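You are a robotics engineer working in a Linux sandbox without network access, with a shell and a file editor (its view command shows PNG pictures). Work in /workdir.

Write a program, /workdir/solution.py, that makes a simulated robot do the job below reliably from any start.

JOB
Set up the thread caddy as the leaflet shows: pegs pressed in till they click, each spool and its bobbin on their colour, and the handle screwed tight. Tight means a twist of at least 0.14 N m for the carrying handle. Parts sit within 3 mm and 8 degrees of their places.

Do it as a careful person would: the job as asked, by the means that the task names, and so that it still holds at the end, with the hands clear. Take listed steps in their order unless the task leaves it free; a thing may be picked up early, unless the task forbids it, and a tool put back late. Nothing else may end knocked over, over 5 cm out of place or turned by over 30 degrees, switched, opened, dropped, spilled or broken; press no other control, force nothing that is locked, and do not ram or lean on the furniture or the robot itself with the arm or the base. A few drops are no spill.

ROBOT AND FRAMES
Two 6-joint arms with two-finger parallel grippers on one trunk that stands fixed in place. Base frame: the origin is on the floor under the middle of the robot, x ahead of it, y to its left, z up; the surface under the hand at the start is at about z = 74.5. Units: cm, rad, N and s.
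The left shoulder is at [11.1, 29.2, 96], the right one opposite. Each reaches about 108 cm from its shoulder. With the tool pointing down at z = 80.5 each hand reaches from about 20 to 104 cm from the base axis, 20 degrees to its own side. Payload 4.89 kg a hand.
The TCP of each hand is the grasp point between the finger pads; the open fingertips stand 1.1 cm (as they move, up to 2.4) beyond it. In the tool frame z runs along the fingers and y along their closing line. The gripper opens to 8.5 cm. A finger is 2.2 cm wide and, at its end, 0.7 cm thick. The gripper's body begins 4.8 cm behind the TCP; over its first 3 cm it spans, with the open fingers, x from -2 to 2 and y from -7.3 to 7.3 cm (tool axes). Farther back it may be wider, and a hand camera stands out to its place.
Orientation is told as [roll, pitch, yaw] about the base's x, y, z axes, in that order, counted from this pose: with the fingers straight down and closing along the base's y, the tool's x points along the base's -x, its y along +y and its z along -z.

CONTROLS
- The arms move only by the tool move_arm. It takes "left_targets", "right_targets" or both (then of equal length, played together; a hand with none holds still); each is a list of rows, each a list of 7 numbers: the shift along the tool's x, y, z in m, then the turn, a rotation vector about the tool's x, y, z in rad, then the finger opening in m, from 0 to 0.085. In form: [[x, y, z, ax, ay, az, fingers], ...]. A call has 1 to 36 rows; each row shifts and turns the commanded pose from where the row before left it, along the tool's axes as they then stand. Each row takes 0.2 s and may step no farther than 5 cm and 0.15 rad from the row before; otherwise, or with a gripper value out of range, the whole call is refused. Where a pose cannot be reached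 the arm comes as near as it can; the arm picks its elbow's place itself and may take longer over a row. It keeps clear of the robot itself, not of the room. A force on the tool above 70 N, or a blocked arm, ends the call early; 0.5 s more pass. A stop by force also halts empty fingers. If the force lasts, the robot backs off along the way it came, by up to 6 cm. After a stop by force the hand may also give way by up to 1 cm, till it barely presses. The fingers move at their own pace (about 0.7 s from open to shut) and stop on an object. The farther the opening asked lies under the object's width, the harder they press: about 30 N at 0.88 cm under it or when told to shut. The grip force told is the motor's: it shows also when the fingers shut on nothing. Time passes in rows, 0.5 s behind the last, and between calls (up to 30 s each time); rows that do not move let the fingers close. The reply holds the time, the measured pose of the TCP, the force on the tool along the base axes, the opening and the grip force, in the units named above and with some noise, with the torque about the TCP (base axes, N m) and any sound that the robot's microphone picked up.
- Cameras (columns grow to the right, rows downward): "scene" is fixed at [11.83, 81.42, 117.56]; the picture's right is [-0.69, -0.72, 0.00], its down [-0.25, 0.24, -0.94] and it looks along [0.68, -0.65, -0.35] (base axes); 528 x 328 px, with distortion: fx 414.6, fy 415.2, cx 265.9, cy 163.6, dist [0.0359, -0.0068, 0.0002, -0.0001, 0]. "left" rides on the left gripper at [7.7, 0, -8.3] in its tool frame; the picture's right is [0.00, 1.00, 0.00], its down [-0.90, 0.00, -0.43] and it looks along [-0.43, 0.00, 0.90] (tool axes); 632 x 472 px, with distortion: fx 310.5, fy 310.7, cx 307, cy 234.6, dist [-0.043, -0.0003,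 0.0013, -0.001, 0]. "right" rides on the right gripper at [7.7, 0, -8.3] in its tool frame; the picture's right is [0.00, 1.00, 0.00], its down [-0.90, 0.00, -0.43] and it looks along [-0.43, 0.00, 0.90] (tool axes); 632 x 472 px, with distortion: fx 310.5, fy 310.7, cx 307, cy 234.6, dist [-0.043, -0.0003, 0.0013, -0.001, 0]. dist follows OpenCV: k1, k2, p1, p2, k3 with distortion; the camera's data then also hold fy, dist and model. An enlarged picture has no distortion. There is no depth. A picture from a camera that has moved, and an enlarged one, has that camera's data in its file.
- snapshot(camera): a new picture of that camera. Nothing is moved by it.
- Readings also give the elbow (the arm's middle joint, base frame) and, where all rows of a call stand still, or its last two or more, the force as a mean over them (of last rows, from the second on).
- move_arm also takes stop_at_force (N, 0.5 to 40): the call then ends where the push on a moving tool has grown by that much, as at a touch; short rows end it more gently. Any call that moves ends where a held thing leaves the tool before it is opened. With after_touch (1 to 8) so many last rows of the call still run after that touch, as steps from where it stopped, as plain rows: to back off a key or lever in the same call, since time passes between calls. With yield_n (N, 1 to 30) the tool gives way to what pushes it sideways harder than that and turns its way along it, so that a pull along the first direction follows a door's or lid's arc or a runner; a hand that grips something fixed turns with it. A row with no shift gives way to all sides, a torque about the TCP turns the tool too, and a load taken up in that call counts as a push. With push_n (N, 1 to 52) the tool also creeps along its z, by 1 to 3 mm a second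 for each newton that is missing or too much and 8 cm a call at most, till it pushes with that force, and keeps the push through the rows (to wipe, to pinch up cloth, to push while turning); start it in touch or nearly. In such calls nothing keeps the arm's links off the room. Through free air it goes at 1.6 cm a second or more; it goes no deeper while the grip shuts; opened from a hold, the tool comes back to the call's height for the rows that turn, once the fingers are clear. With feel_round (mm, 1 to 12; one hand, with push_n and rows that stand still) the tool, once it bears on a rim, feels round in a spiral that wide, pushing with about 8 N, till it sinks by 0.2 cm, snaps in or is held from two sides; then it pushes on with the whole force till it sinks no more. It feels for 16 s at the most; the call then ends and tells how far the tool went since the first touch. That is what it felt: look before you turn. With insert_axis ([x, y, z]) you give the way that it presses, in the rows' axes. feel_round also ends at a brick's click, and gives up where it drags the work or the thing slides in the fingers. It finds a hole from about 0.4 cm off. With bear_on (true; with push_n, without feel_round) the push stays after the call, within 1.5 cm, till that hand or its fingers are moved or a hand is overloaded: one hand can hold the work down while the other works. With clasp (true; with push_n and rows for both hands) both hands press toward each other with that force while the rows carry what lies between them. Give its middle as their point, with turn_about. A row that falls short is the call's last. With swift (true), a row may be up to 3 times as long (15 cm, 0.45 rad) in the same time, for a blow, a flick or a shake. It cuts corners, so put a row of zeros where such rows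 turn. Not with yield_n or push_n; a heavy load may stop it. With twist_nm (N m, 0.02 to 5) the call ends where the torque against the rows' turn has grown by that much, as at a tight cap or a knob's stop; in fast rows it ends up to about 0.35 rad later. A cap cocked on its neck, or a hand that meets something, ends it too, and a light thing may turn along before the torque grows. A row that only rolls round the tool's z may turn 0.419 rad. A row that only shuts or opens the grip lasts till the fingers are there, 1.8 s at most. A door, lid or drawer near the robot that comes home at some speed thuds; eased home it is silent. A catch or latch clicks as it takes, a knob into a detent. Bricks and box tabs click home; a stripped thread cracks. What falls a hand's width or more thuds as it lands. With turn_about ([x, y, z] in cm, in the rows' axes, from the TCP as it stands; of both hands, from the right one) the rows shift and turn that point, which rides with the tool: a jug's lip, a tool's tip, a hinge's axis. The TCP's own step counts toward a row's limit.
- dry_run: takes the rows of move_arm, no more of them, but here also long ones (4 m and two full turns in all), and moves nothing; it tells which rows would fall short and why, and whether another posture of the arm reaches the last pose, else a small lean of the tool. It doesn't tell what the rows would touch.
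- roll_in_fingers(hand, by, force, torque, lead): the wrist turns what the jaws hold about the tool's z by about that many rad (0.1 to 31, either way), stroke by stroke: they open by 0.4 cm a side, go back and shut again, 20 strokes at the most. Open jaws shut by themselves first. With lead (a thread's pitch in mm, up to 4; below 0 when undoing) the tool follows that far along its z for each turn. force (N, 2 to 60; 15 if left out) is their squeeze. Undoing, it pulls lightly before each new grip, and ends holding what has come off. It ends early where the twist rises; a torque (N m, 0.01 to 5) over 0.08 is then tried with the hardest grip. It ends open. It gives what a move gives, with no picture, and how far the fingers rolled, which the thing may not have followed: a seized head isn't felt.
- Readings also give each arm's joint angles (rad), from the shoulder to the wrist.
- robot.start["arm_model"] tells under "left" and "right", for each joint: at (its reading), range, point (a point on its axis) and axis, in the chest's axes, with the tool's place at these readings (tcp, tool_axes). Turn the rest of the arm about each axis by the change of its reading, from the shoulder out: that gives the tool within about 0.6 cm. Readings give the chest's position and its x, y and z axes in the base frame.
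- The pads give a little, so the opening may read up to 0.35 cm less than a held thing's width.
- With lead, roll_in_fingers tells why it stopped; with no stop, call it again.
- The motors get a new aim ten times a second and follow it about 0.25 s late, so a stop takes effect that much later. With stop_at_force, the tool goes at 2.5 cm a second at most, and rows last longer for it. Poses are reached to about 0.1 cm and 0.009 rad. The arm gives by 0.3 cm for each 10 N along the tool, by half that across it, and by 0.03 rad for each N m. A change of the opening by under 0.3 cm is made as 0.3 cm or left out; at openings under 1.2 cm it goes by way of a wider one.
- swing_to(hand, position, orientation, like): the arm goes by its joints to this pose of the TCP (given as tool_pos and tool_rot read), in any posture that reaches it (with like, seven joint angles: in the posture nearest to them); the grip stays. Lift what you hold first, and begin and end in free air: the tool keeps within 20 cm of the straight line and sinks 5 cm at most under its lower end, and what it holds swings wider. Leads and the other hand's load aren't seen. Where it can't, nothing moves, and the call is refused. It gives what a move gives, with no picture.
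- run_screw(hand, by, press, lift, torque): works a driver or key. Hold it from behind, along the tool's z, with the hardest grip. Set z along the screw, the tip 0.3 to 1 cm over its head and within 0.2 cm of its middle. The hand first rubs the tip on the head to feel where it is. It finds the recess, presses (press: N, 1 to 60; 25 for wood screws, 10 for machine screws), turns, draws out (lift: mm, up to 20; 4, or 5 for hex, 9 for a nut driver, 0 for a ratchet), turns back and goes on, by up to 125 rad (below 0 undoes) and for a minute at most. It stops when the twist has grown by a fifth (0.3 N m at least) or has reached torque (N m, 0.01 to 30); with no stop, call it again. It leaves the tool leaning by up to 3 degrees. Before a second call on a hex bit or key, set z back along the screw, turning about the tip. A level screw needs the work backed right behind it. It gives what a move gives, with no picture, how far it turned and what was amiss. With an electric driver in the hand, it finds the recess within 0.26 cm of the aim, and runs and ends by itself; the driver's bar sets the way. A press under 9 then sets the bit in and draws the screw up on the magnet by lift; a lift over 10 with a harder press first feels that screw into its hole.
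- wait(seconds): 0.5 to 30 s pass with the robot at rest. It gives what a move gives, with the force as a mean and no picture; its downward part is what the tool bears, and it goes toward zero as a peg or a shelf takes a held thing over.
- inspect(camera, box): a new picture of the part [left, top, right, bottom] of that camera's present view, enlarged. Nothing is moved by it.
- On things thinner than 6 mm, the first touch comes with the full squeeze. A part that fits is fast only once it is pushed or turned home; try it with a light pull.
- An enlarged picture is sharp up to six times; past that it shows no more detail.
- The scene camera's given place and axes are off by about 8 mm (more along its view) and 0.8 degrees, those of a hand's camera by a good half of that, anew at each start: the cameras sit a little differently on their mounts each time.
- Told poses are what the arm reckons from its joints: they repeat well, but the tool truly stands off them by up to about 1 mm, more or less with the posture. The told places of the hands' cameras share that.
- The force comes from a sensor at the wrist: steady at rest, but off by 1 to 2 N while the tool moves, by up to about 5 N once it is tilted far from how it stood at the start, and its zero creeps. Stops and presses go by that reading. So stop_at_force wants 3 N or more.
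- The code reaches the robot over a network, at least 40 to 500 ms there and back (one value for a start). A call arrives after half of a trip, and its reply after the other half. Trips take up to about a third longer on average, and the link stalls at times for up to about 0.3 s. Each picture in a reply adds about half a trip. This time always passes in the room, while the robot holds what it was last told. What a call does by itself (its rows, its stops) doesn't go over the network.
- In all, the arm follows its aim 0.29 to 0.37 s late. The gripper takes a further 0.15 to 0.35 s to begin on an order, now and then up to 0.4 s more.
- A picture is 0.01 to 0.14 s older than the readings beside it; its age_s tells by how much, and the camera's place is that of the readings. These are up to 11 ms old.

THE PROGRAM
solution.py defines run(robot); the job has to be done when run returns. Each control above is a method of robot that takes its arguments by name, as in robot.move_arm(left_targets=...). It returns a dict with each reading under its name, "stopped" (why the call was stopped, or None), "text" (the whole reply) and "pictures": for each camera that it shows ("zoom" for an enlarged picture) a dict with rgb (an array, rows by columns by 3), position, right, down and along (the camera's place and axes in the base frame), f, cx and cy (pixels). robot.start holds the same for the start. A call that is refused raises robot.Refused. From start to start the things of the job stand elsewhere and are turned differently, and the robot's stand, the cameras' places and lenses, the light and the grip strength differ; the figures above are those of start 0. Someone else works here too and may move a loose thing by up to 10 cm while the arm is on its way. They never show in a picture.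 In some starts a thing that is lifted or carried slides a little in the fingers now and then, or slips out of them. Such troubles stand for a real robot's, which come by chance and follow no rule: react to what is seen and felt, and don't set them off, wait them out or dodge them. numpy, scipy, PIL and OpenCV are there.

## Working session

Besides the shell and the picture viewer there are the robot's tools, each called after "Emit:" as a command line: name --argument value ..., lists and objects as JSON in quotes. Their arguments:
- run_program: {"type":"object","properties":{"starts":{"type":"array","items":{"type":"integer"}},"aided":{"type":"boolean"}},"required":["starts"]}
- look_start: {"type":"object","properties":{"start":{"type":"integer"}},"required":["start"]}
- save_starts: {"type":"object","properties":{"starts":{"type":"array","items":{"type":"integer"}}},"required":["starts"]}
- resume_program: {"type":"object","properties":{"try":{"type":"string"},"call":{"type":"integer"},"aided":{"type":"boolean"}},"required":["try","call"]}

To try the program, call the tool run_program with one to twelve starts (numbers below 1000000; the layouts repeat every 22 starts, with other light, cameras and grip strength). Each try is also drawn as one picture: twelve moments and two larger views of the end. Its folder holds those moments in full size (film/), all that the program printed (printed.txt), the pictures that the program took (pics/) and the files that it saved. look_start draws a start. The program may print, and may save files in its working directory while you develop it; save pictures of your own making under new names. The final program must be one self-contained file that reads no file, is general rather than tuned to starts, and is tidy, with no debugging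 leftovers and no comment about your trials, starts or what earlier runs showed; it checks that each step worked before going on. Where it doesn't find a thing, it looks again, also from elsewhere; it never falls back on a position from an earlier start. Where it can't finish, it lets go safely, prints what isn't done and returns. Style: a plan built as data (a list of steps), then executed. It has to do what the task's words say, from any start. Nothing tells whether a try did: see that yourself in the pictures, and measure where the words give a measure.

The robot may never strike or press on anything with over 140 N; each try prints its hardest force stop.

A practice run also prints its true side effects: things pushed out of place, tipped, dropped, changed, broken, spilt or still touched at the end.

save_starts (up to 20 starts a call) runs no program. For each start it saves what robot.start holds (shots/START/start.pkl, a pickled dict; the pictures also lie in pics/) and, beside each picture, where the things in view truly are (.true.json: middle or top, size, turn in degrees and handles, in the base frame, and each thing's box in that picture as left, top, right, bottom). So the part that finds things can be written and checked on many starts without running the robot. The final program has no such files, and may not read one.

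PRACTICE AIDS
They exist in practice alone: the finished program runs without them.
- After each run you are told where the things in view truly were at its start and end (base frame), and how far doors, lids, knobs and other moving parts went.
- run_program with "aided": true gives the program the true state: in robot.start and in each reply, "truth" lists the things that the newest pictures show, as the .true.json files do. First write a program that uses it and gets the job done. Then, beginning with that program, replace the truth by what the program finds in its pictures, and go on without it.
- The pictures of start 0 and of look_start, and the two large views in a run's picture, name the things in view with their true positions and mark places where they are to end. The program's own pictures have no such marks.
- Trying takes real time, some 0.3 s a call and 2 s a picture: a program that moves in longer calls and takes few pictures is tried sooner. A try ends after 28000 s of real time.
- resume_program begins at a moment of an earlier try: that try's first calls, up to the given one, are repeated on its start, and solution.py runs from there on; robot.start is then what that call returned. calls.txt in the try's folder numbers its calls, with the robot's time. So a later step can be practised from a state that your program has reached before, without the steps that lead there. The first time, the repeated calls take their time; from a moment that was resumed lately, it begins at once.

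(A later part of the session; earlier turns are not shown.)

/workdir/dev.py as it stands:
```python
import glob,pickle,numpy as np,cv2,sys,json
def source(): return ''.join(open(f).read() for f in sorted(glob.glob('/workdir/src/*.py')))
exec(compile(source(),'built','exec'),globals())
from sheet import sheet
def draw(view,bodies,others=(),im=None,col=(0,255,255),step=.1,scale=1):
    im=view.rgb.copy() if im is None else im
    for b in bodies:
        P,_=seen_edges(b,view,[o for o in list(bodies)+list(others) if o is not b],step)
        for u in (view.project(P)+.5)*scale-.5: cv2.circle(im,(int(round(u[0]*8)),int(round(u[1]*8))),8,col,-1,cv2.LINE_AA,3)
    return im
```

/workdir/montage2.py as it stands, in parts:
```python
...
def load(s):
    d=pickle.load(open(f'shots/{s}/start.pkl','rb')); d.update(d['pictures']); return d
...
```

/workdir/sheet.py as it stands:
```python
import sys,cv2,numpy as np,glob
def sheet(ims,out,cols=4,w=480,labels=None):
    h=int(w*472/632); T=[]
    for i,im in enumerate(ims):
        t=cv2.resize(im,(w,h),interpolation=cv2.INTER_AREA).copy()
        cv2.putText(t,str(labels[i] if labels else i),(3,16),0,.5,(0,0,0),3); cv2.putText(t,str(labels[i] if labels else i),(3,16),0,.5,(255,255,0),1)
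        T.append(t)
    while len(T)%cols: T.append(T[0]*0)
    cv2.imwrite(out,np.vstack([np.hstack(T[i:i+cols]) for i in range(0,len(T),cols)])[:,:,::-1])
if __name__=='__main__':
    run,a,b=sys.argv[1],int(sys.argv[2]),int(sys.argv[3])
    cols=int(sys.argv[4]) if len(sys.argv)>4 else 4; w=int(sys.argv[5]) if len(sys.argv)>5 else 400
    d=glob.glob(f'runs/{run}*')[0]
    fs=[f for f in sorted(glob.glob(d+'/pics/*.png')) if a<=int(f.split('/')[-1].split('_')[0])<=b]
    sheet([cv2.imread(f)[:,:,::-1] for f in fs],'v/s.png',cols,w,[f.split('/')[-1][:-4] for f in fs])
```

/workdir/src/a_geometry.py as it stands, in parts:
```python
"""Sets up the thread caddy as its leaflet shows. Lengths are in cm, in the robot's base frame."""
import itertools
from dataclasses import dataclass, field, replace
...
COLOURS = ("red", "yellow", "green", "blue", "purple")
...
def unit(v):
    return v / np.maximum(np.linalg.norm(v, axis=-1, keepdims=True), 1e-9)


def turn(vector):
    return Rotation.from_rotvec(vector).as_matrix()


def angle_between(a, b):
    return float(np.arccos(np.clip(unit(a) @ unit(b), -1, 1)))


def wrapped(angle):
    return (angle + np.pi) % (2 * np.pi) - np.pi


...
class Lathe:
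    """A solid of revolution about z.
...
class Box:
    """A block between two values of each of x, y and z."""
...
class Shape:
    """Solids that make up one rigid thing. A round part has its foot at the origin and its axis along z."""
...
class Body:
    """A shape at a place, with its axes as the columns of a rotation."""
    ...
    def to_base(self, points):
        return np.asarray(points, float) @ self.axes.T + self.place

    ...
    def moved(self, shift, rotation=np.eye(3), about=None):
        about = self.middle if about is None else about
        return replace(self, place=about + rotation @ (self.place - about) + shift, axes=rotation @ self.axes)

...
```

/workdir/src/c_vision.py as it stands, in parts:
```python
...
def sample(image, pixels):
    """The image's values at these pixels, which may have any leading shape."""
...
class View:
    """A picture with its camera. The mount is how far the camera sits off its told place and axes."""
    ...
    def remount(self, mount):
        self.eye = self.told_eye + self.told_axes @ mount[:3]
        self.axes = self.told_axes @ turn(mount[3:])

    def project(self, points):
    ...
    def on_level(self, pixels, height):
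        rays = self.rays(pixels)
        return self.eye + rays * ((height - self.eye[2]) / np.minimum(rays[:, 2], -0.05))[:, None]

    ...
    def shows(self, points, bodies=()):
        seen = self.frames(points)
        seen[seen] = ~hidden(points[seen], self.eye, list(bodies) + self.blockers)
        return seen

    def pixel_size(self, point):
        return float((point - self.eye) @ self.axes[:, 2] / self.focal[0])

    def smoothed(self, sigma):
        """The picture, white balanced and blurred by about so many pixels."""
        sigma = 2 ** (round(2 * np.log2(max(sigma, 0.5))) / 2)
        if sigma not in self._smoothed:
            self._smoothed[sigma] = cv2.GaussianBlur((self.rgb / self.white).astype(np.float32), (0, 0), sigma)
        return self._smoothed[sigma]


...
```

View /workdir/v/t.png

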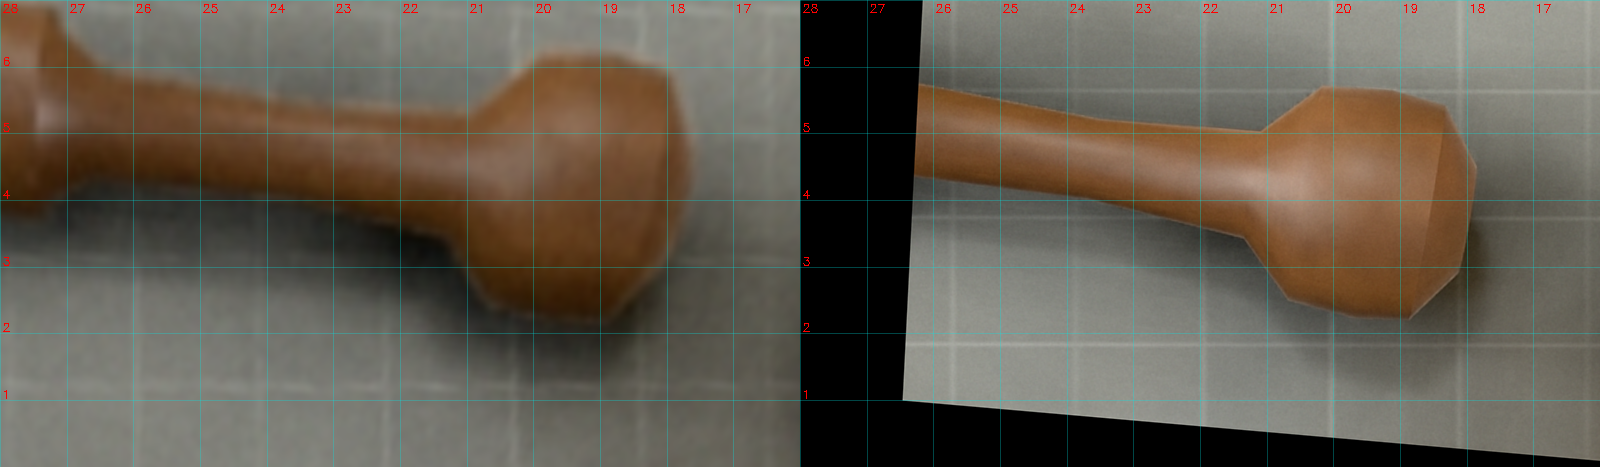

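```bash
cd /workdir
cat > src/b_parts.py <<'E'


# ---------------------------------------------------------------- the kit

def reel(bore, flange, thick, thread, height, paint):
    return Shape(Lathe([(bore, 0, paint, True), (flange, 0, paint, True), (flange, thick, paint, True),
                        (thread, thick, "thread", True), (thread, height - thick, paint, True),
                        (flange, height - thick, paint, True), (flange, height, paint, True),
                        (bore, height, "hole", True)]))


def turned(paint, *corners, at=(0, 0, 0)):
    return Lathe([(r, h, paint, bool(shows)) for r, h, shows in corners], at)


def ring(at, inner):
    return turned("brown", (inner, 0, 1), (inner + 0.4, 0, 1), (inner + 0.4, 0.8, 1), (inner, 0.8, 1), at=at)


PEG = Shape(turned("brown", (0, 0, 0), (0.17, 0, 1), (0.295, 0.15, 0), (0.295, 7.65, 0), (0.17, 7.8, 1), (0, 7.8, 0)))
SPOOL = reel(0.39, 1.595, 0.4, 1.475, 4.4, "wood")
BOBBIN = reel(0.395, 1.045, 0.12, 0.965, 1.2, "metal")
PINCUSHION = Shape(Lathe([(0, 0, "brown", False), (2.49, 0, "brown", True), (2.49, 2.2, "cushion", True),
                          (2.4, 2.25, "cushion", False), (2.25, 2.9, "cushion", False), (1.75, 3.5, "cushion", False),
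                          (0.95, 3.9, "cushion", False), (0, 4.0, "cushion", False)]))
THIMBLE = Shape(turned("metal", (0.72, 0, 1), (0.97, 0, 0), (0.97, 0.25, 1), (0.89, 0.25, 1), (0.86, 1.6, 1),
                       (0.77, 2.12, 1), (0, 2.3, 0), (0, 2.0, 0), (0.65, 1.9, 0)))
TAPE = Shape(Lathe([(0, 0, "pink", False), (2.2, 0, "pink", True), (2.2, 1.83, "pink", True), (2.05, 2.0, "pink", True),
                    (0.8, 2.0, "metal", False), (0.8, 2.1, "metal", True), (0, 2.1, "metal", False)]))
HANDLE = Shape(turned("brown", (0.3, 0, 0), (1.4, 0, 1), (1.4, 1.2, 1), (0.75, 2.1, 0), (0.6, 4.9, 0), (0.8, 7.35, 0),
                      (1.6, 8.2, 0), (1.7, 9.1, 0), (1.6, 9.95, 1), (0.8, 10.5, 1), (0, 10.5, 0), (0, 1, 0), (0.3, 1, 0)))

# The caddy's frame has its origin on the mat under the green hole; x points to its back and y to its red end.
DECK, RISER = 2.0, 3.83
HOLES = {colour: np.array([0, 5.8 * (2 - i), RISER]) for i, colour in enumerate(COLOURS)}
BIG_RING, SMALL_RING = np.array([-8.4, 10.5, DECK]), np.array([-8.4, -11.0, DECK])
POST, STUD = np.array([-8.4, -4.6, DECK]), np.array([-7.8, 2.0, DECK])
CADDY = Shape(Box((-12.58, 2.9), (-14.97, 14.97), (0, DECK)), Box((-2.81, 2.81), (-14.8, 14.8), (DECK, RISER)),
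              *[turned(colour, (0.31, 0, 0), (1.99, 0, 0), (1.99, 0.02, 1), (0.31, 0.02, 1), at=hole)
                for colour, hole in HOLES.items()],
              ring(BIG_RING, 2.59), ring(SMALL_RING, 2.29),
              turned("brown", (0, 0, 0), (0.595, 0, 1), (0.595, 1.2, 1), (0.39, 1.4, 1), (0, 1.4, 0), at=POST),
              turned("metal", (0, 0, 0), (0.295, 0, 0), (0.295, 0.68, 0), (0.19, 0.8, 1), (0, 0.8, 0), at=STUD))
RACK = Shape(Box((-1.5, 1.5), (-11, 11), (0, 1.6)))
RACK_HOLES = [np.array([0, 4.5 * k, 0.3]) for k in (2, 1, 0, -1, -2)]
E
cat > src/e_arm.py <<'E'


# ---------------------------------------------------------------- arms

TOOL_DOWN = np.diag([-1.0, 1.0, -1.0])
CAMERA_PLACE = np.array([7.7, 0, -8.3])
WIDE_OPEN = 8.5


@dataclass
class Pose:
    place: np.ndarray
    axes: np.ndarray

    def shifted(self, shift):
        return Pose(self.place + shift, self.axes)

    @property
    def yaw(self):
        return float(np.arctan2(-self.axes[0, 1], self.axes[1, 1]))


def tool_axes(yaw, lean):
    """The tool with a level closing line. A positive lean points the fingers away from the camera's side."""
    return turn(yaw * Z) @ turn(-lean * Y) @ TOOL_DOWN


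def fingertip(gap):
    """How far the fingertips stand beyond the TCP at this opening."""
    return float(np.sqrt(5.75 ** 2 - (gap / 2 - 0.55) ** 2) - 3.3)


def hand_shape(gap):
    return _hand_shape(round(float(gap) * 20) / 20)


@functools.lru_cache(maxsize=None)
def _hand_shape(gap):
    half, tip = gap / 2, fingertip(gap)
    blocks = [Box((-2, 2), (-3, 3), (-8.5, -4.8)), Box((-5.4, 3.6), (-3.6, 3.6), (-14, -8)),
              Box((3.6, 9.7), (-1.4, 1.4), (-12, -9.3)), Box((6.9, 9.5), (-1.4, 1.4), (-9.3, -8.4))]
    for side in (-1, 1):
        def finger(width, inner, outer, back, front):
            blocks.append(Box((-width, width), (side * inner, side * outer), (tip - back, tip - front)))
        finger(1.1, half, half + 0.75, 3.75, 0)
        finger(0.9, half + 0.7, half + 1.4, 4.2, 0.65)
        finger(2.0, half, half + 1.4, 6, 3.9)
        for k in range(3):
            finger(1.4, half, np.interp(k, (-0.7, 2), (half + 3.2, 7.3)), 11 if k == 2 else 5.4 + 1.3 * k, 4.1 + 1.3 * k)
    return Shape(*blocks)


class Arm:
    """One arm: its readings, its reach, its camera and its plain moves."""

    def __init__(self, robot, side):
        self.robot, self.side = robot, side
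        self.sign = 1 if side == "left" else -1
        self.mount, self.white = np.zeros(6), np.ones(3)
        model = robot.start["arm_model"][side]
        points, axes = np.array(model["point"]), np.array(model["axis"])
        self.root = points[0] + robot.start["chest position"]
        self.span = sum(np.linalg.norm(np.cross(points[b] - points[a], axes[1])) for a, b in ((1, 3), (3, 4)))
        self.sideways = (model["tcp"] - points[0]) @ axes[1]
        self.wrist_link = abs((points[6] - points[5]) @ axes[5])
        self.tool_length = abs((model["tcp"] - points[5]) @ axes[6])
        self.camera = View(robot.start["pictures"][side])
        self.read(robot.start)
        self.camera_axes = self.pose.axes.T @ self.camera.told_axes
        self.opening = WIDE_OPEN

    def read(self, reply):
        tilt = Rotation.from_euler("xyz", reply[f"{self.side}_tool_rot"]).as_matrix()
        self.pose = Pose(np.array(reply[f"{self.side}_tool_pos"], float), tilt @ TOOL_DOWN)
        self.gap = reply[f"{self.side}_finger_gap"]
        self.force = np.array(reply[f"{self.side}_ft_force"], float)
        self.moment = np.array(reply[f"{self.side}_moment"], float)
        return reply

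    def posture(self, pose):
        """For a pose: the spare reach, the wrist's roll and side bend, the arm's heading and its two wrist joints."""
        tool = pose.axes[:, 2]
        wrist = pose.place - self.tool_length * tool
        out = wrist - self.root
        heading = np.arctan2(out[1], out[0]) - np.arcsin(np.clip(self.sideways / np.hypot(*out[:2]), -1, 1))
        across = np.array([-np.sin(heading), np.cos(heading), 0])
        link = unit(np.cross(tool, across))
        inner = wrist - self.wrist_link * link
        spare = self.span - np.linalg.norm(np.cross(inner - self.root, across))
        roll = np.arctan2(np.cross(pose.axes[:, 0], -link) @ tool, pose.axes[:, 0] @ -link)
        return spare, roll, np.arcsin(abs(tool @ across)), heading, (wrist, inner, inner - self.sideways * across)

    def reaches(self, pose, spare=1.5):
        left, roll, bend, _, _ = self.posture(pose)
        return spare < left < 55 and abs(roll) < 2.9 and bend < 1.2

    def between(self, a, b, pace, swivel=0.14):
        """Poses from a to b along a straight line, turning the way that the wrist's range allows."""
        (_, roll_a, _, heading_a, _), (_, roll_b, _, heading_b, _) = self.posture(a), self.posture(b)
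        allowed = roll_b - roll_a + heading_b - heading_a
        yaw = allowed + wrapped(b.yaw - a.yaw - allowed)
        rest = Rotation.from_matrix(turn(-yaw * Z) @ b.axes @ a.axes.T).as_rotvec()
        count = int(np.ceil(max(np.linalg.norm(b.place - a.place) / pace,
                                np.linalg.norm(rest + yaw * Z) / swivel, 1e-3)))
        return [Pose(a.place + t * (b.place - a.place), turn(t * yaw * Z) @ turn(t * rest) @ a.axes)
                for t in np.arange(1, count + 1) / count]

    def play(self, rows, **options):
        rows = [[float(x) for x in row] + [self.opening / 100] for row in rows]
        return self.read(self.robot.move_arm(**{f"{self.side}_targets": rows}, **options))

    def move(self, *goals, pace=4.0, **options):
        """Passes through the goals in straight lines. Gives the last reply, which tells of any stop."""
        path = [self.pose]
        for goal in goals:
            path += self.between(path[-1], goal, pace)
        rows = [np.r_[(b.place - a.place) @ a.axes / 100, Rotation.from_matrix(a.axes.T @ b.axes).as_rotvec()]
                for a, b in zip(path, path[1:])]
        for first in range(0, len(rows), 36):
            reply = self.play(rows[first:first + 36], **options)
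            if reply["stopped"]:
                break
        return reply

    def set_fingers(self, opening):
        self.opening = float(np.clip(opening, 0, WIDE_OPEN))
        return self.play([np.zeros(6)] * 3)

    def hand(self, pose=None, gap=None):
        pose = pose or self.pose
        return Body(hand_shape(self.gap if gap is None else gap), pose.place, pose.axes)

    def camera_at(self, pose, gap=None):
        """What the camera's view would be at this pose, without a picture."""
        view = copy.copy(self.camera)
        view.told_eye, view.told_axes = pose.place + pose.axes @ CAMERA_PLACE, pose.axes @ self.camera_axes
        view.blockers = [self.hand(pose, gap)]
        view.remount(self.mount)
        return view

    def picture(self, target=None, width=None):
        """A new picture: the whole view, or an enlarged one that is so wide at the target."""
        if target is None:
            taken = self.robot.snapshot(camera=self.side)["pictures"][self.side]
        else:
            camera = self.camera_at(self.pose)
            half = np.minimum(width / camera.pixel_size(target), camera.size[0]) * camera.size / camera.size[0] / 2
            centre = np.clip(camera.project(target), half, camera.size - half)
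            box = [int(round(x)) for x in np.r_[centre - half, centre + half]]
            taken = self.robot.inspect(camera=self.side, box=box)["pictures"]["zoom"]
        return View(taken, self.mount, [self.hand()], self.white)

    def aimed_at(self, target, yaw, slant, distance, above_axis=0.1):
        """The pose from which the camera sees the target at this slant from straight down."""
        axes = tool_axes(yaw, slant + above_axis - angle_between(self.camera_axes[:, 2], Z))
        eye = target - distance * (turn(yaw * Z) @ [np.sin(slant), 0, -np.cos(slant)])
        return Pose(eye - axes @ CAMERA_PLACE, axes)
E
sed -i 's/^import itertools/import copy\nimport functools\nimport itertools/; /least_squares/d' src/a_geometry.py
cat > build.py <<'E'
import sys,glob
s=''.join(open(f).read() for f in sorted(glob.glob('/workdir/src/*.py')))
for x in sys.argv[1:]: s+='\n\n'+open(x).read()
open('/workdir/solution.py','w').write(s); compile(s,'solution.py','exec'); print(len(s.splitlines()),'lines')
E
cat > t1.py <<'E'
from dev import *
class Rb: pass
for s in(0,5):
  r=Rb(); r.start=pickle.load(open(f'shots/{s}/start.pkl','rb'))
  for side in('left','right'):
    a=Arm(r,side); print(a.root,a.span,a.sideways,a.wrist_link,a.tool_length,a.posture(a.pose)[:4],r.start[side+'_joint angles'],a.camera_axes.round(3).tolist())
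LOG=pickle.load(open('runs/007_start0/log.pkl','rb'))
A={s:Arm(r,s) for s in('left','right')}
for l in LOG:
    if l[0]!='hand': print(l[0],np.round(A[l[0]].posture(Pose(l[1],l[2]))[:4],2),l[4])
# hue statistics of the discs in the start pictures
H={c:[] for c in COLOURS+('mat',)}
for s in range(24):
    d=pickle.load(open(f'shots/{s}/start.pkl','rb'))
    th=json.load(open(f'shots/{s}/pics/000_scene.true.json'))['things']
    pg=np.array([t['centre'] for t in th if 'peg' in t['name']]); dd=pg[0]-pg[2]; yaw=np.arctan2(dd[1],dd[0])-np.pi/2
    cad=Body(CADDY,np.r_[pg[2,:2],75.2]+turn(yaw*Z)@[19.3,0,0],turn(yaw*Z))
    for side in('left','right'):
        r.start=d; a=Arm(r,side); v=View(d['pictures'][side],blockers=[a.hand()]); hsv=cv2.cvtColor(v.rgb,cv2.COLOR_RGB2HSV)
        for c in H:
            P=cad.to_base((HOLES[c] if c!='mat' else np.array([-15.5,0,0]))+np.array([[np.cos(t),np.sin(t),0] for t in range(12)])*1.1)
            if v.shows(P).all(): H[c].append(cv2.cvtColor(np.median(sample(v.rgb,v.project(P)),0).astype('u1')[None,None],cv2.COLOR_RGB2HSV)[0,0])
for c in H: h=np.array(H[c]).astype(int); h[:,0]=(h[:,0]+10)%180-10; print(c,len(h),np.percentile(h,[0,10,50,90,100],axis=0).T.round().tolist())
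E
python3 t1.py
```

```text
[ 6.02 41.99 96.03] 81.69064073668545 -13.402230000000001 9.998409999999998 24.210559 (np.float64(30.796997702632368), np.float64(-0.37933520706557705), np.float64(0.0), np.float64(0.379335207065577)) [-0.379, 0.117, 0.0, 1.798, 1.915, 1.571, -0.379] [[-0.0, -0.902, -0.431], [1.0, 0.0, -0.001], [0.001, -0.431, 0.902]]
[  6.02 -42.01  96.03] 81.69160922778661 13.360135000000005 10.000754 24.202740999999996 (np.float64(20.334074860584117), np.float64(-0.4296663809468856), np.float64(0.0026513436008866764), np.float64(0.4336656868334431)) [0.433, 0.298, 0.0, 1.443, 1.742, 1.573, 0.429] [[-0.001, -0.903, -0.431], [1.0, -0.001, -0.0], [-0.0, -0.431, 0.903]]
[ 5.99 41.99 95.99] 81.69745506208503 -13.40618 10.001184999999998 24.199601 (np.float64(21.584030145231722), np.float64(0.18520240917397893), np.float64(0.0003682914445502018), np.float64(-0.1852027711673832)) [0.185, 0.272, 0.0, 1.491, 1.763, 1.571, 0.185] [[0.0, -0.903, -0.43], [1.0, 0.0, 0.0], [-0.0, -0.43, 0.903]]
[  5.99 -42.01  95.99] 81.69731587280776 13.385544000000001 9.999472000000003 24.204838000000002 (np.float64(19.767131004781447), np.float64(0.14942778528508296), np.float64(0.0), np.float64(-0.15142778528508294)) [-0.15, 0.311, 0.0, 1.422, 1.733, 1.571, -0.15] [[0.001, -0.903, -0.43], [1.0, 0.001, 0.001], [-0.0, -0.43, 0.903]]
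right [ 0.07 -0.39  0.08  0.46] [0.457, 1.162, 0.0, 0.098, 1.059, 1.489, 0.391]
right [ 6.44 -0.42  0.04  0.48] [0.478, 0.894, 0.0, 0.801, 1.768, 1.606, 0.419]
right [6.77 0.37 0.03 0.51] [0.511, 0.883, 0.0, 0.822, 1.777, 1.606, -0.367]
right [ 9.26 -1.29  0.03  0.47] [0.468, 0.808, 0.0, 0.962, 1.845, 1.602, 1.286]
right [9.51 0.98 0.03 0.5 ] [0.501, 0.801, 0.0, 0.977, 1.85, 1.604, -0.977]
right [ 9.61 -1.92  0.04  0.5 ] [0.503, 0.798, 0.0, 0.983, 1.857, 1.607, 1.922]
right [22.12 -0.49  0.24  0.61] [0.606, 0.632, 0.0, 1.508, 2.557, 1.815, 0.494]
right [ 0.03 -0.62  0.37  0.64] [0.642, 1.265, 0.0, 0.073, 1.223, 1.939, 0.616]
right [18.19 -0.24  0.4   0.29] [0.288, 0.644, 0.0, 1.363, 2.218, 1.175, 0.237]
right [ 7.63 -0.39  0.01  0.46] [0.459, 0.944, 0.0, 0.876, 1.937, 1.585, 0.393]
left [ 3.15  0.26  0.08 -0.2 ] [0.195, 0.951, 0.0, 0.56, 1.223, 1.489, 0.265]
left [10.17  0.3   0.   -0.22] [0.216, 0.803, 0.0, 1.009, 1.813, 1.569, 0.297]
left [12.66  1.09  0.   -0.2 ] [0.197, 0.733, 0.0, 1.131, 1.868, 1.571, 1.094]
left [11.06 -0.55  0.   -0.25] [0.246, 0.775, 0.0, 1.056, 1.831, 1.569, -0.55]
left [13.7   1.73  0.   -0.23] [0.229, 0.707, 0.0, 1.176, 1.887, 1.573, 1.726]
left [13.69 -1.17  0.   -0.23] [0.227, 0.709, 0.0, 1.176, 1.885, 1.569, -1.173]
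left [28.25  0.35  0.15 -0.3 ] [0.298, 0.518, 0.0, 1.717, 2.611, 1.717, 0.351]
left [17.8   0.11  0.4  -0.02] [0.017, 0.646, 0.0, 1.346, 2.035, 1.175, 0.108]
left [ 4.14  0.52  0.35 -0.4 ] [0.4, 0.998, 0.0, 0.641, 1.449, 1.92, 0.52]
left [ 9.79  0.29  0.   -0.21] [0.211, 0.897, 0.0, 0.993, 1.895, 1.569, 0.291]
red 29 [[0.0, 0.0, 1.0, 3.0, 9.0], [118.0, 148.0, 182.0, 199.0, 211.0], [123.0, 175.0, 215.0, 238.0, 254.0]]
yellow 27 [[21.0, 22.0, 23.0, 25.0, 27.0], [110.0, 122.0, 159.0, 191.0, 204.0], [193.0, 209.0, 235.0, 254.0, 255.0]]
green 28 [[38.0, 50.0, 56.0, 59.0, 61.0], [80.0, 98.0, 115.0, 134.0, 141.0], [126.0, 138.0, 172.0, 205.0, 238.0]]
blue 31 [[108.0, 108.0, 110.0, 113.0, 161.0], [16.0, 90.0, 134.0, 162.0, 186.0], [128.0, 169.0, 192.0, 229.0, 242.0]]
purple 31 [[-1.0, 133.0, 137.0, 149.0, 164.0], [53.0, 74.0, 114.0, 132.0, 140.0], [120.0, 155.0, 181.0, 213.0, 234.0]]
mat 43 [[0.0, 11.0, 18.0, 30.0, 113.0], [0.0, 9.0, 30.0, 51.0, 58.0], [89.0, 99.0, 119.0, 148.0, 161.0]]
```

```bash
cd /workdir; cat > src/d_finding.py <<'E'


# ---------------------------------------------------------------- finding things

GREY = 120.0


def ramp(values, low, high):
    return np.clip((values - low) / (high - low), 0, 1)


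def guess_white(rgb):
    """The gains that make a picture's large grey areas neutral and of a set brightness."""
    pixels = rgb[::4, ::4].reshape(-1, 3).astype(float)
    top = pixels.max(1)
    grey = pixels[(top > 60) & (top < 185) & (np.ptp(pixels, axis=1) < 0.27 * top)]
    return np.median(grey, 0) / GREY if len(grey) > 200 else np.ones(3)


def paint_maps(image):
    """For each paint, how much each pixel of a white balanced image looks like it, from 0 to 1."""
    hue, saturation, value = np.moveaxis(cv2.cvtColor(image, cv2.COLOR_RGB2HSV), -1, 0)

    def hues(low, high, soft=8):
        return ramp(np.abs((hue - (low + high) / 2 + 180) % 360 - 180), (high - low) / 2 + soft, (high - low) / 2)

    lit = ramp(value * saturation, 8, 20)
    return {"red": hues(-15, 8, 6) * ramp(saturation, 0.4, 0.55) * lit,
            "yellow": hues(45, 65, 5) * ramp(saturation, 0.35, 0.55) * lit,
            "green": hues(90, 160, 15) * ramp(saturation, 0.2, 0.35) * lit,
            "blue": hues(200, 232) * ramp(saturation, 0.2, 0.35) * lit,
            "purple": hues(255, 290) * ramp(saturation, 0.2, 0.35) * lit}


def blobs(view, likeness, height, least):
    """The places and areas, on the level at this height, of the patches of a paint."""
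    _, _, stats, centres = cv2.connectedComponentsWithStats((likeness > 0.5).astype(np.uint8))
    if len(centres) < 2:
        return []
    places = view.on_level(centres[1:], height)
    sides = [view.on_level(centres[1:] + step, height) - places for step in np.eye(2)]
    areas = stats[1:, cv2.CC_STAT_AREA] * np.linalg.norm(np.cross(*sides), axis=1)
    return [(place, area) for place, area in zip(places, areas) if area >= least]


def spot_caddy(view):
    """The caddy as the row of coloured discs in this view places it, or None."""
    paints = paint_maps(view.smoothed(1))
    discs = [(HOLES[colour], place) for colour in COLOURS if colour != "yellow"
             for place, area in blobs(view, paints[colour], MAT_Z + RISER, 8.5) if area < 16]
    best = None
    for (hole_a, a), (hole_b, b) in itertools.combinations(discs, 2):
        if abs(np.linalg.norm(a - b) - (hole_a - hole_b)[1]) > 0.9 or hole_a[1] == hole_b[1]:
            continue
        axes = turn(np.arctan2(b[0] - a[0], a[1] - b[1]) * Z)
        caddy = Body(CADDY, (a + b - axes @ (hole_a + hole_b)) / 2, axes)
        if sum(np.linalg.norm(caddy.to_base(hole) - place) < 0.6 for hole, place in discs) >= 3:
            caddy, support = fit(caddy, [view], [], (1, 1, 1, 0.02, 0.02, 0.1), (0.6, 0.4, 0.3, 0.2, 0.15, 0.1), step=0.4)
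            if support > (best[0] if best else 0.35):
                best = support, caddy
    return best and best[1]


def solve_mount(sightings):
    """How the camera sits on its mount, and where the caddy stands, from (view, caddy as it shows there)."""
    marks = np.array([HOLES["red"], HOLES["purple"], BIG_RING, SMALL_RING])
    first = sightings[0][1]
    caddy = Body(CADDY, np.r_[first.place[:2], MAT_Z], turn(np.arctan2(first.axes[1, 0], first.axes[0, 0]) * Z))
    rows, offsets = [np.diag([0.04] * 3 + [3.0] * 3 + [1e-4] * 3)], [np.zeros(9)]
    for view, seen in sightings:
        for true, shown in zip(caddy.to_base(marks), seen.to_base(marks)):
            turning = np.cross(view.told_axes.T, shown - view.told_eye).T
            rows.append(np.c_[view.told_axes, turning, -X, -Y, -np.cross(Z, true - caddy.place)])
            offsets.append(true - shown)
    rows, offsets = np.concatenate(rows), np.concatenate(offsets)
    solution = np.linalg.lstsq(rows, offsets, rcond=None)[0]
    error = np.sqrt(np.mean((rows @ solution - offsets)[9:] ** 2))
    return solution[:6], caddy.moved(np.r_[solution[6:8], 0], turn(solution[8] * Z), caddy.place), error
E
cat > x_survey.py <<'E'
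import pickle
def run(robot):
    arms={s:Arm(robot,s) for s in('left','right')}
    caddy=None
    for s,a in arms.items():
        pic=robot.start['pictures'][s]; a.white=guess_white(pic['rgb'])
        caddy=caddy or spot_caddy(View(pic,white=a.white,blockers=[a.hand()]))
    park={s:Pose(np.array([42,a.sign*52,110.]),TOOL_DOWN) for s,a in arms.items()}
    print('start',caddy is not None)
    arms['left'].move(park['left'])
    for y in (0,-15,15):
        if caddy is None:
            a=arms['right']; a.move(Pose(np.array([62,y,108.]),TOOL_DOWN)); v=a.picture(); a.white=v.white=guess_white(v.rgb); caddy=spot_caddy(v)
    out={'truth':robot.start.get('truth'),'start':{k:v for k,v in robot.start.items()}}
    for s in('right','left'):
        a=arms[s]; yaw=np.arctan2(caddy.axes[1,0],caddy.axes[0,0])
        target=caddy.to_base([-4,3*a.sign,3]); head=a.posture(Pose(target,TOOL_DOWN))[3]
        for lean in np.arange(.05,.9,.05):
            R=tool_axes(head,lean); base=Pose(target-15*R[:,2],R)
            if a.reaches(base,3): break
        poses=[Pose(base.place,R@turn(k*Z)) for k in(1.3,0,-1.3)]+[Pose(base.place+caddy.axes@[-5,9*a.sign,5],tool_axes(yaw,lean))]
        sight=[]; cal=[]
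        a.move(Pose(np.r_[base.place[:2]-caddy.axes[:2,0]*6,101],poses[0].axes))
        for p in poses:
            a.move(p); v=a.picture(); a.white=v.white=guess_white(v.rgb); c=spot_caddy(v); cal.append((v.__dict__.copy(),a.pose.place,a.pose.axes))
            if c is not None: sight.append((v,c))
        a.mount,caddy,err=solve_mount(sight); print(s,len(sight),a.mount.round(4),caddy.place.round(2),round(np.arctan2(caddy.axes[1,0],caddy.axes[0,0]),4),round(err,3),round(lean,2))
        tiles=[]
        for x,y in((0,14),(-18,14),(-18,40),(0,40)):
            t=caddy.to_base([x,y*a.sign,0])
            for slant in np.arange(.45,1,.05):
                p=a.aimed_at(t,yaw,slant,40,.21)
                if a.reaches(p): break
            a.move(p); v=a.picture(t,40); tiles.append((v.__dict__.copy(),a.pose.place,a.pose.axes))
        for d,_,_ in cal+tiles: d.pop('blockers'); d['_smoothed']={}
        out[s]=dict(mount=a.mount,caddy=(caddy.place,caddy.axes),cal=cal,tiles=tiles)
        a.move(park[s])
    pickle.dump(out,open('survey.pkl','wb'))
E
python3 build.py x_survey.py; cat > t2.py <<'E'
from dev import *
import time
class Rb: pass
r=Rb()
for s in range(24):
    r.start=d=pickle.load(open(f'shots/{s}/start.pkl','rb')); o=[]
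    for side in('left','right'):
        a=Arm(r,side); pic=d['pictures'][side]; t=time.time()
        c=spot_caddy(View(pic,blockers=[a.hand()],white=guess_white(pic['rgb']))); o.append(None if c is None else (c.place.round(1).tolist(),round(time.time()-t,1)))
    print(s,o)
E
python3 t2.py
```

```text
675 lines
0 [None, None]
1 [([84.3, 8.3, 74.8], 0.5), None]
2 [([70.4, 3.7, 74.1], 0.4), ([69.5, 3.9, 76.3], 1.3)]
3 [([87.3, 3.2, 75.9], 0.6), ([86.8, 2.8, 75.7], 0.7)]
4 [None, ([69.6, 19.5, 75.8], 1.0)]
5 [([69.0, -11.2, 75.7], 0.4), ([68.7, -11.4, 75.4], 0.5)]
6 [None, ([67.5, -21.0, 75.2], 0.5)]
7 [None, ([80.4, -15.9, 76.0], 0.6)]
8 [None, ([71.7, -12.0, 75.2], 1.1)]
9 [None, ([84.9, 13.2, 75.4], 0.5)]
10 [None, ([75.1, 13.7, 74.6], 0.5)]
11 [None, ([79.1, -5.4, 75.5], 0.6)]
12 [None, ([85.4, 10.8, 75.8], 0.6)]
13 [None, ([76.3, -11.5, 76.0], 0.6)]
14 [None, ([84.8, -12.3, 75.2], 0.6)]
15 [([86.7, -2.2, 75.6], 0.6), ([86.7, -2.0, 75.1], 0.6)]
16 [([74.1, 11.3, 75.6], 1.0), ([74.2, 12.0, 74.2], 1.0)]
17 [([84.9, 10.3, 76.1], 0.5), None]
18 [([67.8, -8.2, 76.1], 0.9), ([68.5, -8.0, 75.8], 1.0)]
19 [None, ([82.3, 10.7, 75.5], 0.6)]
20 [None, ([73.9, 6.5, 75.4], 1.0)]
21 [([68.4, 20.0, 74.6], 0.5), ([68.5, 19.8, 75.4], 1.0)]
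22 [([82.7, 12.7, 75.6], 0.4), ([82.2, 12.7, 74.8], 0.5)]
23 [None, ([84.3, 7.7, 74.7], 0.6)]
```

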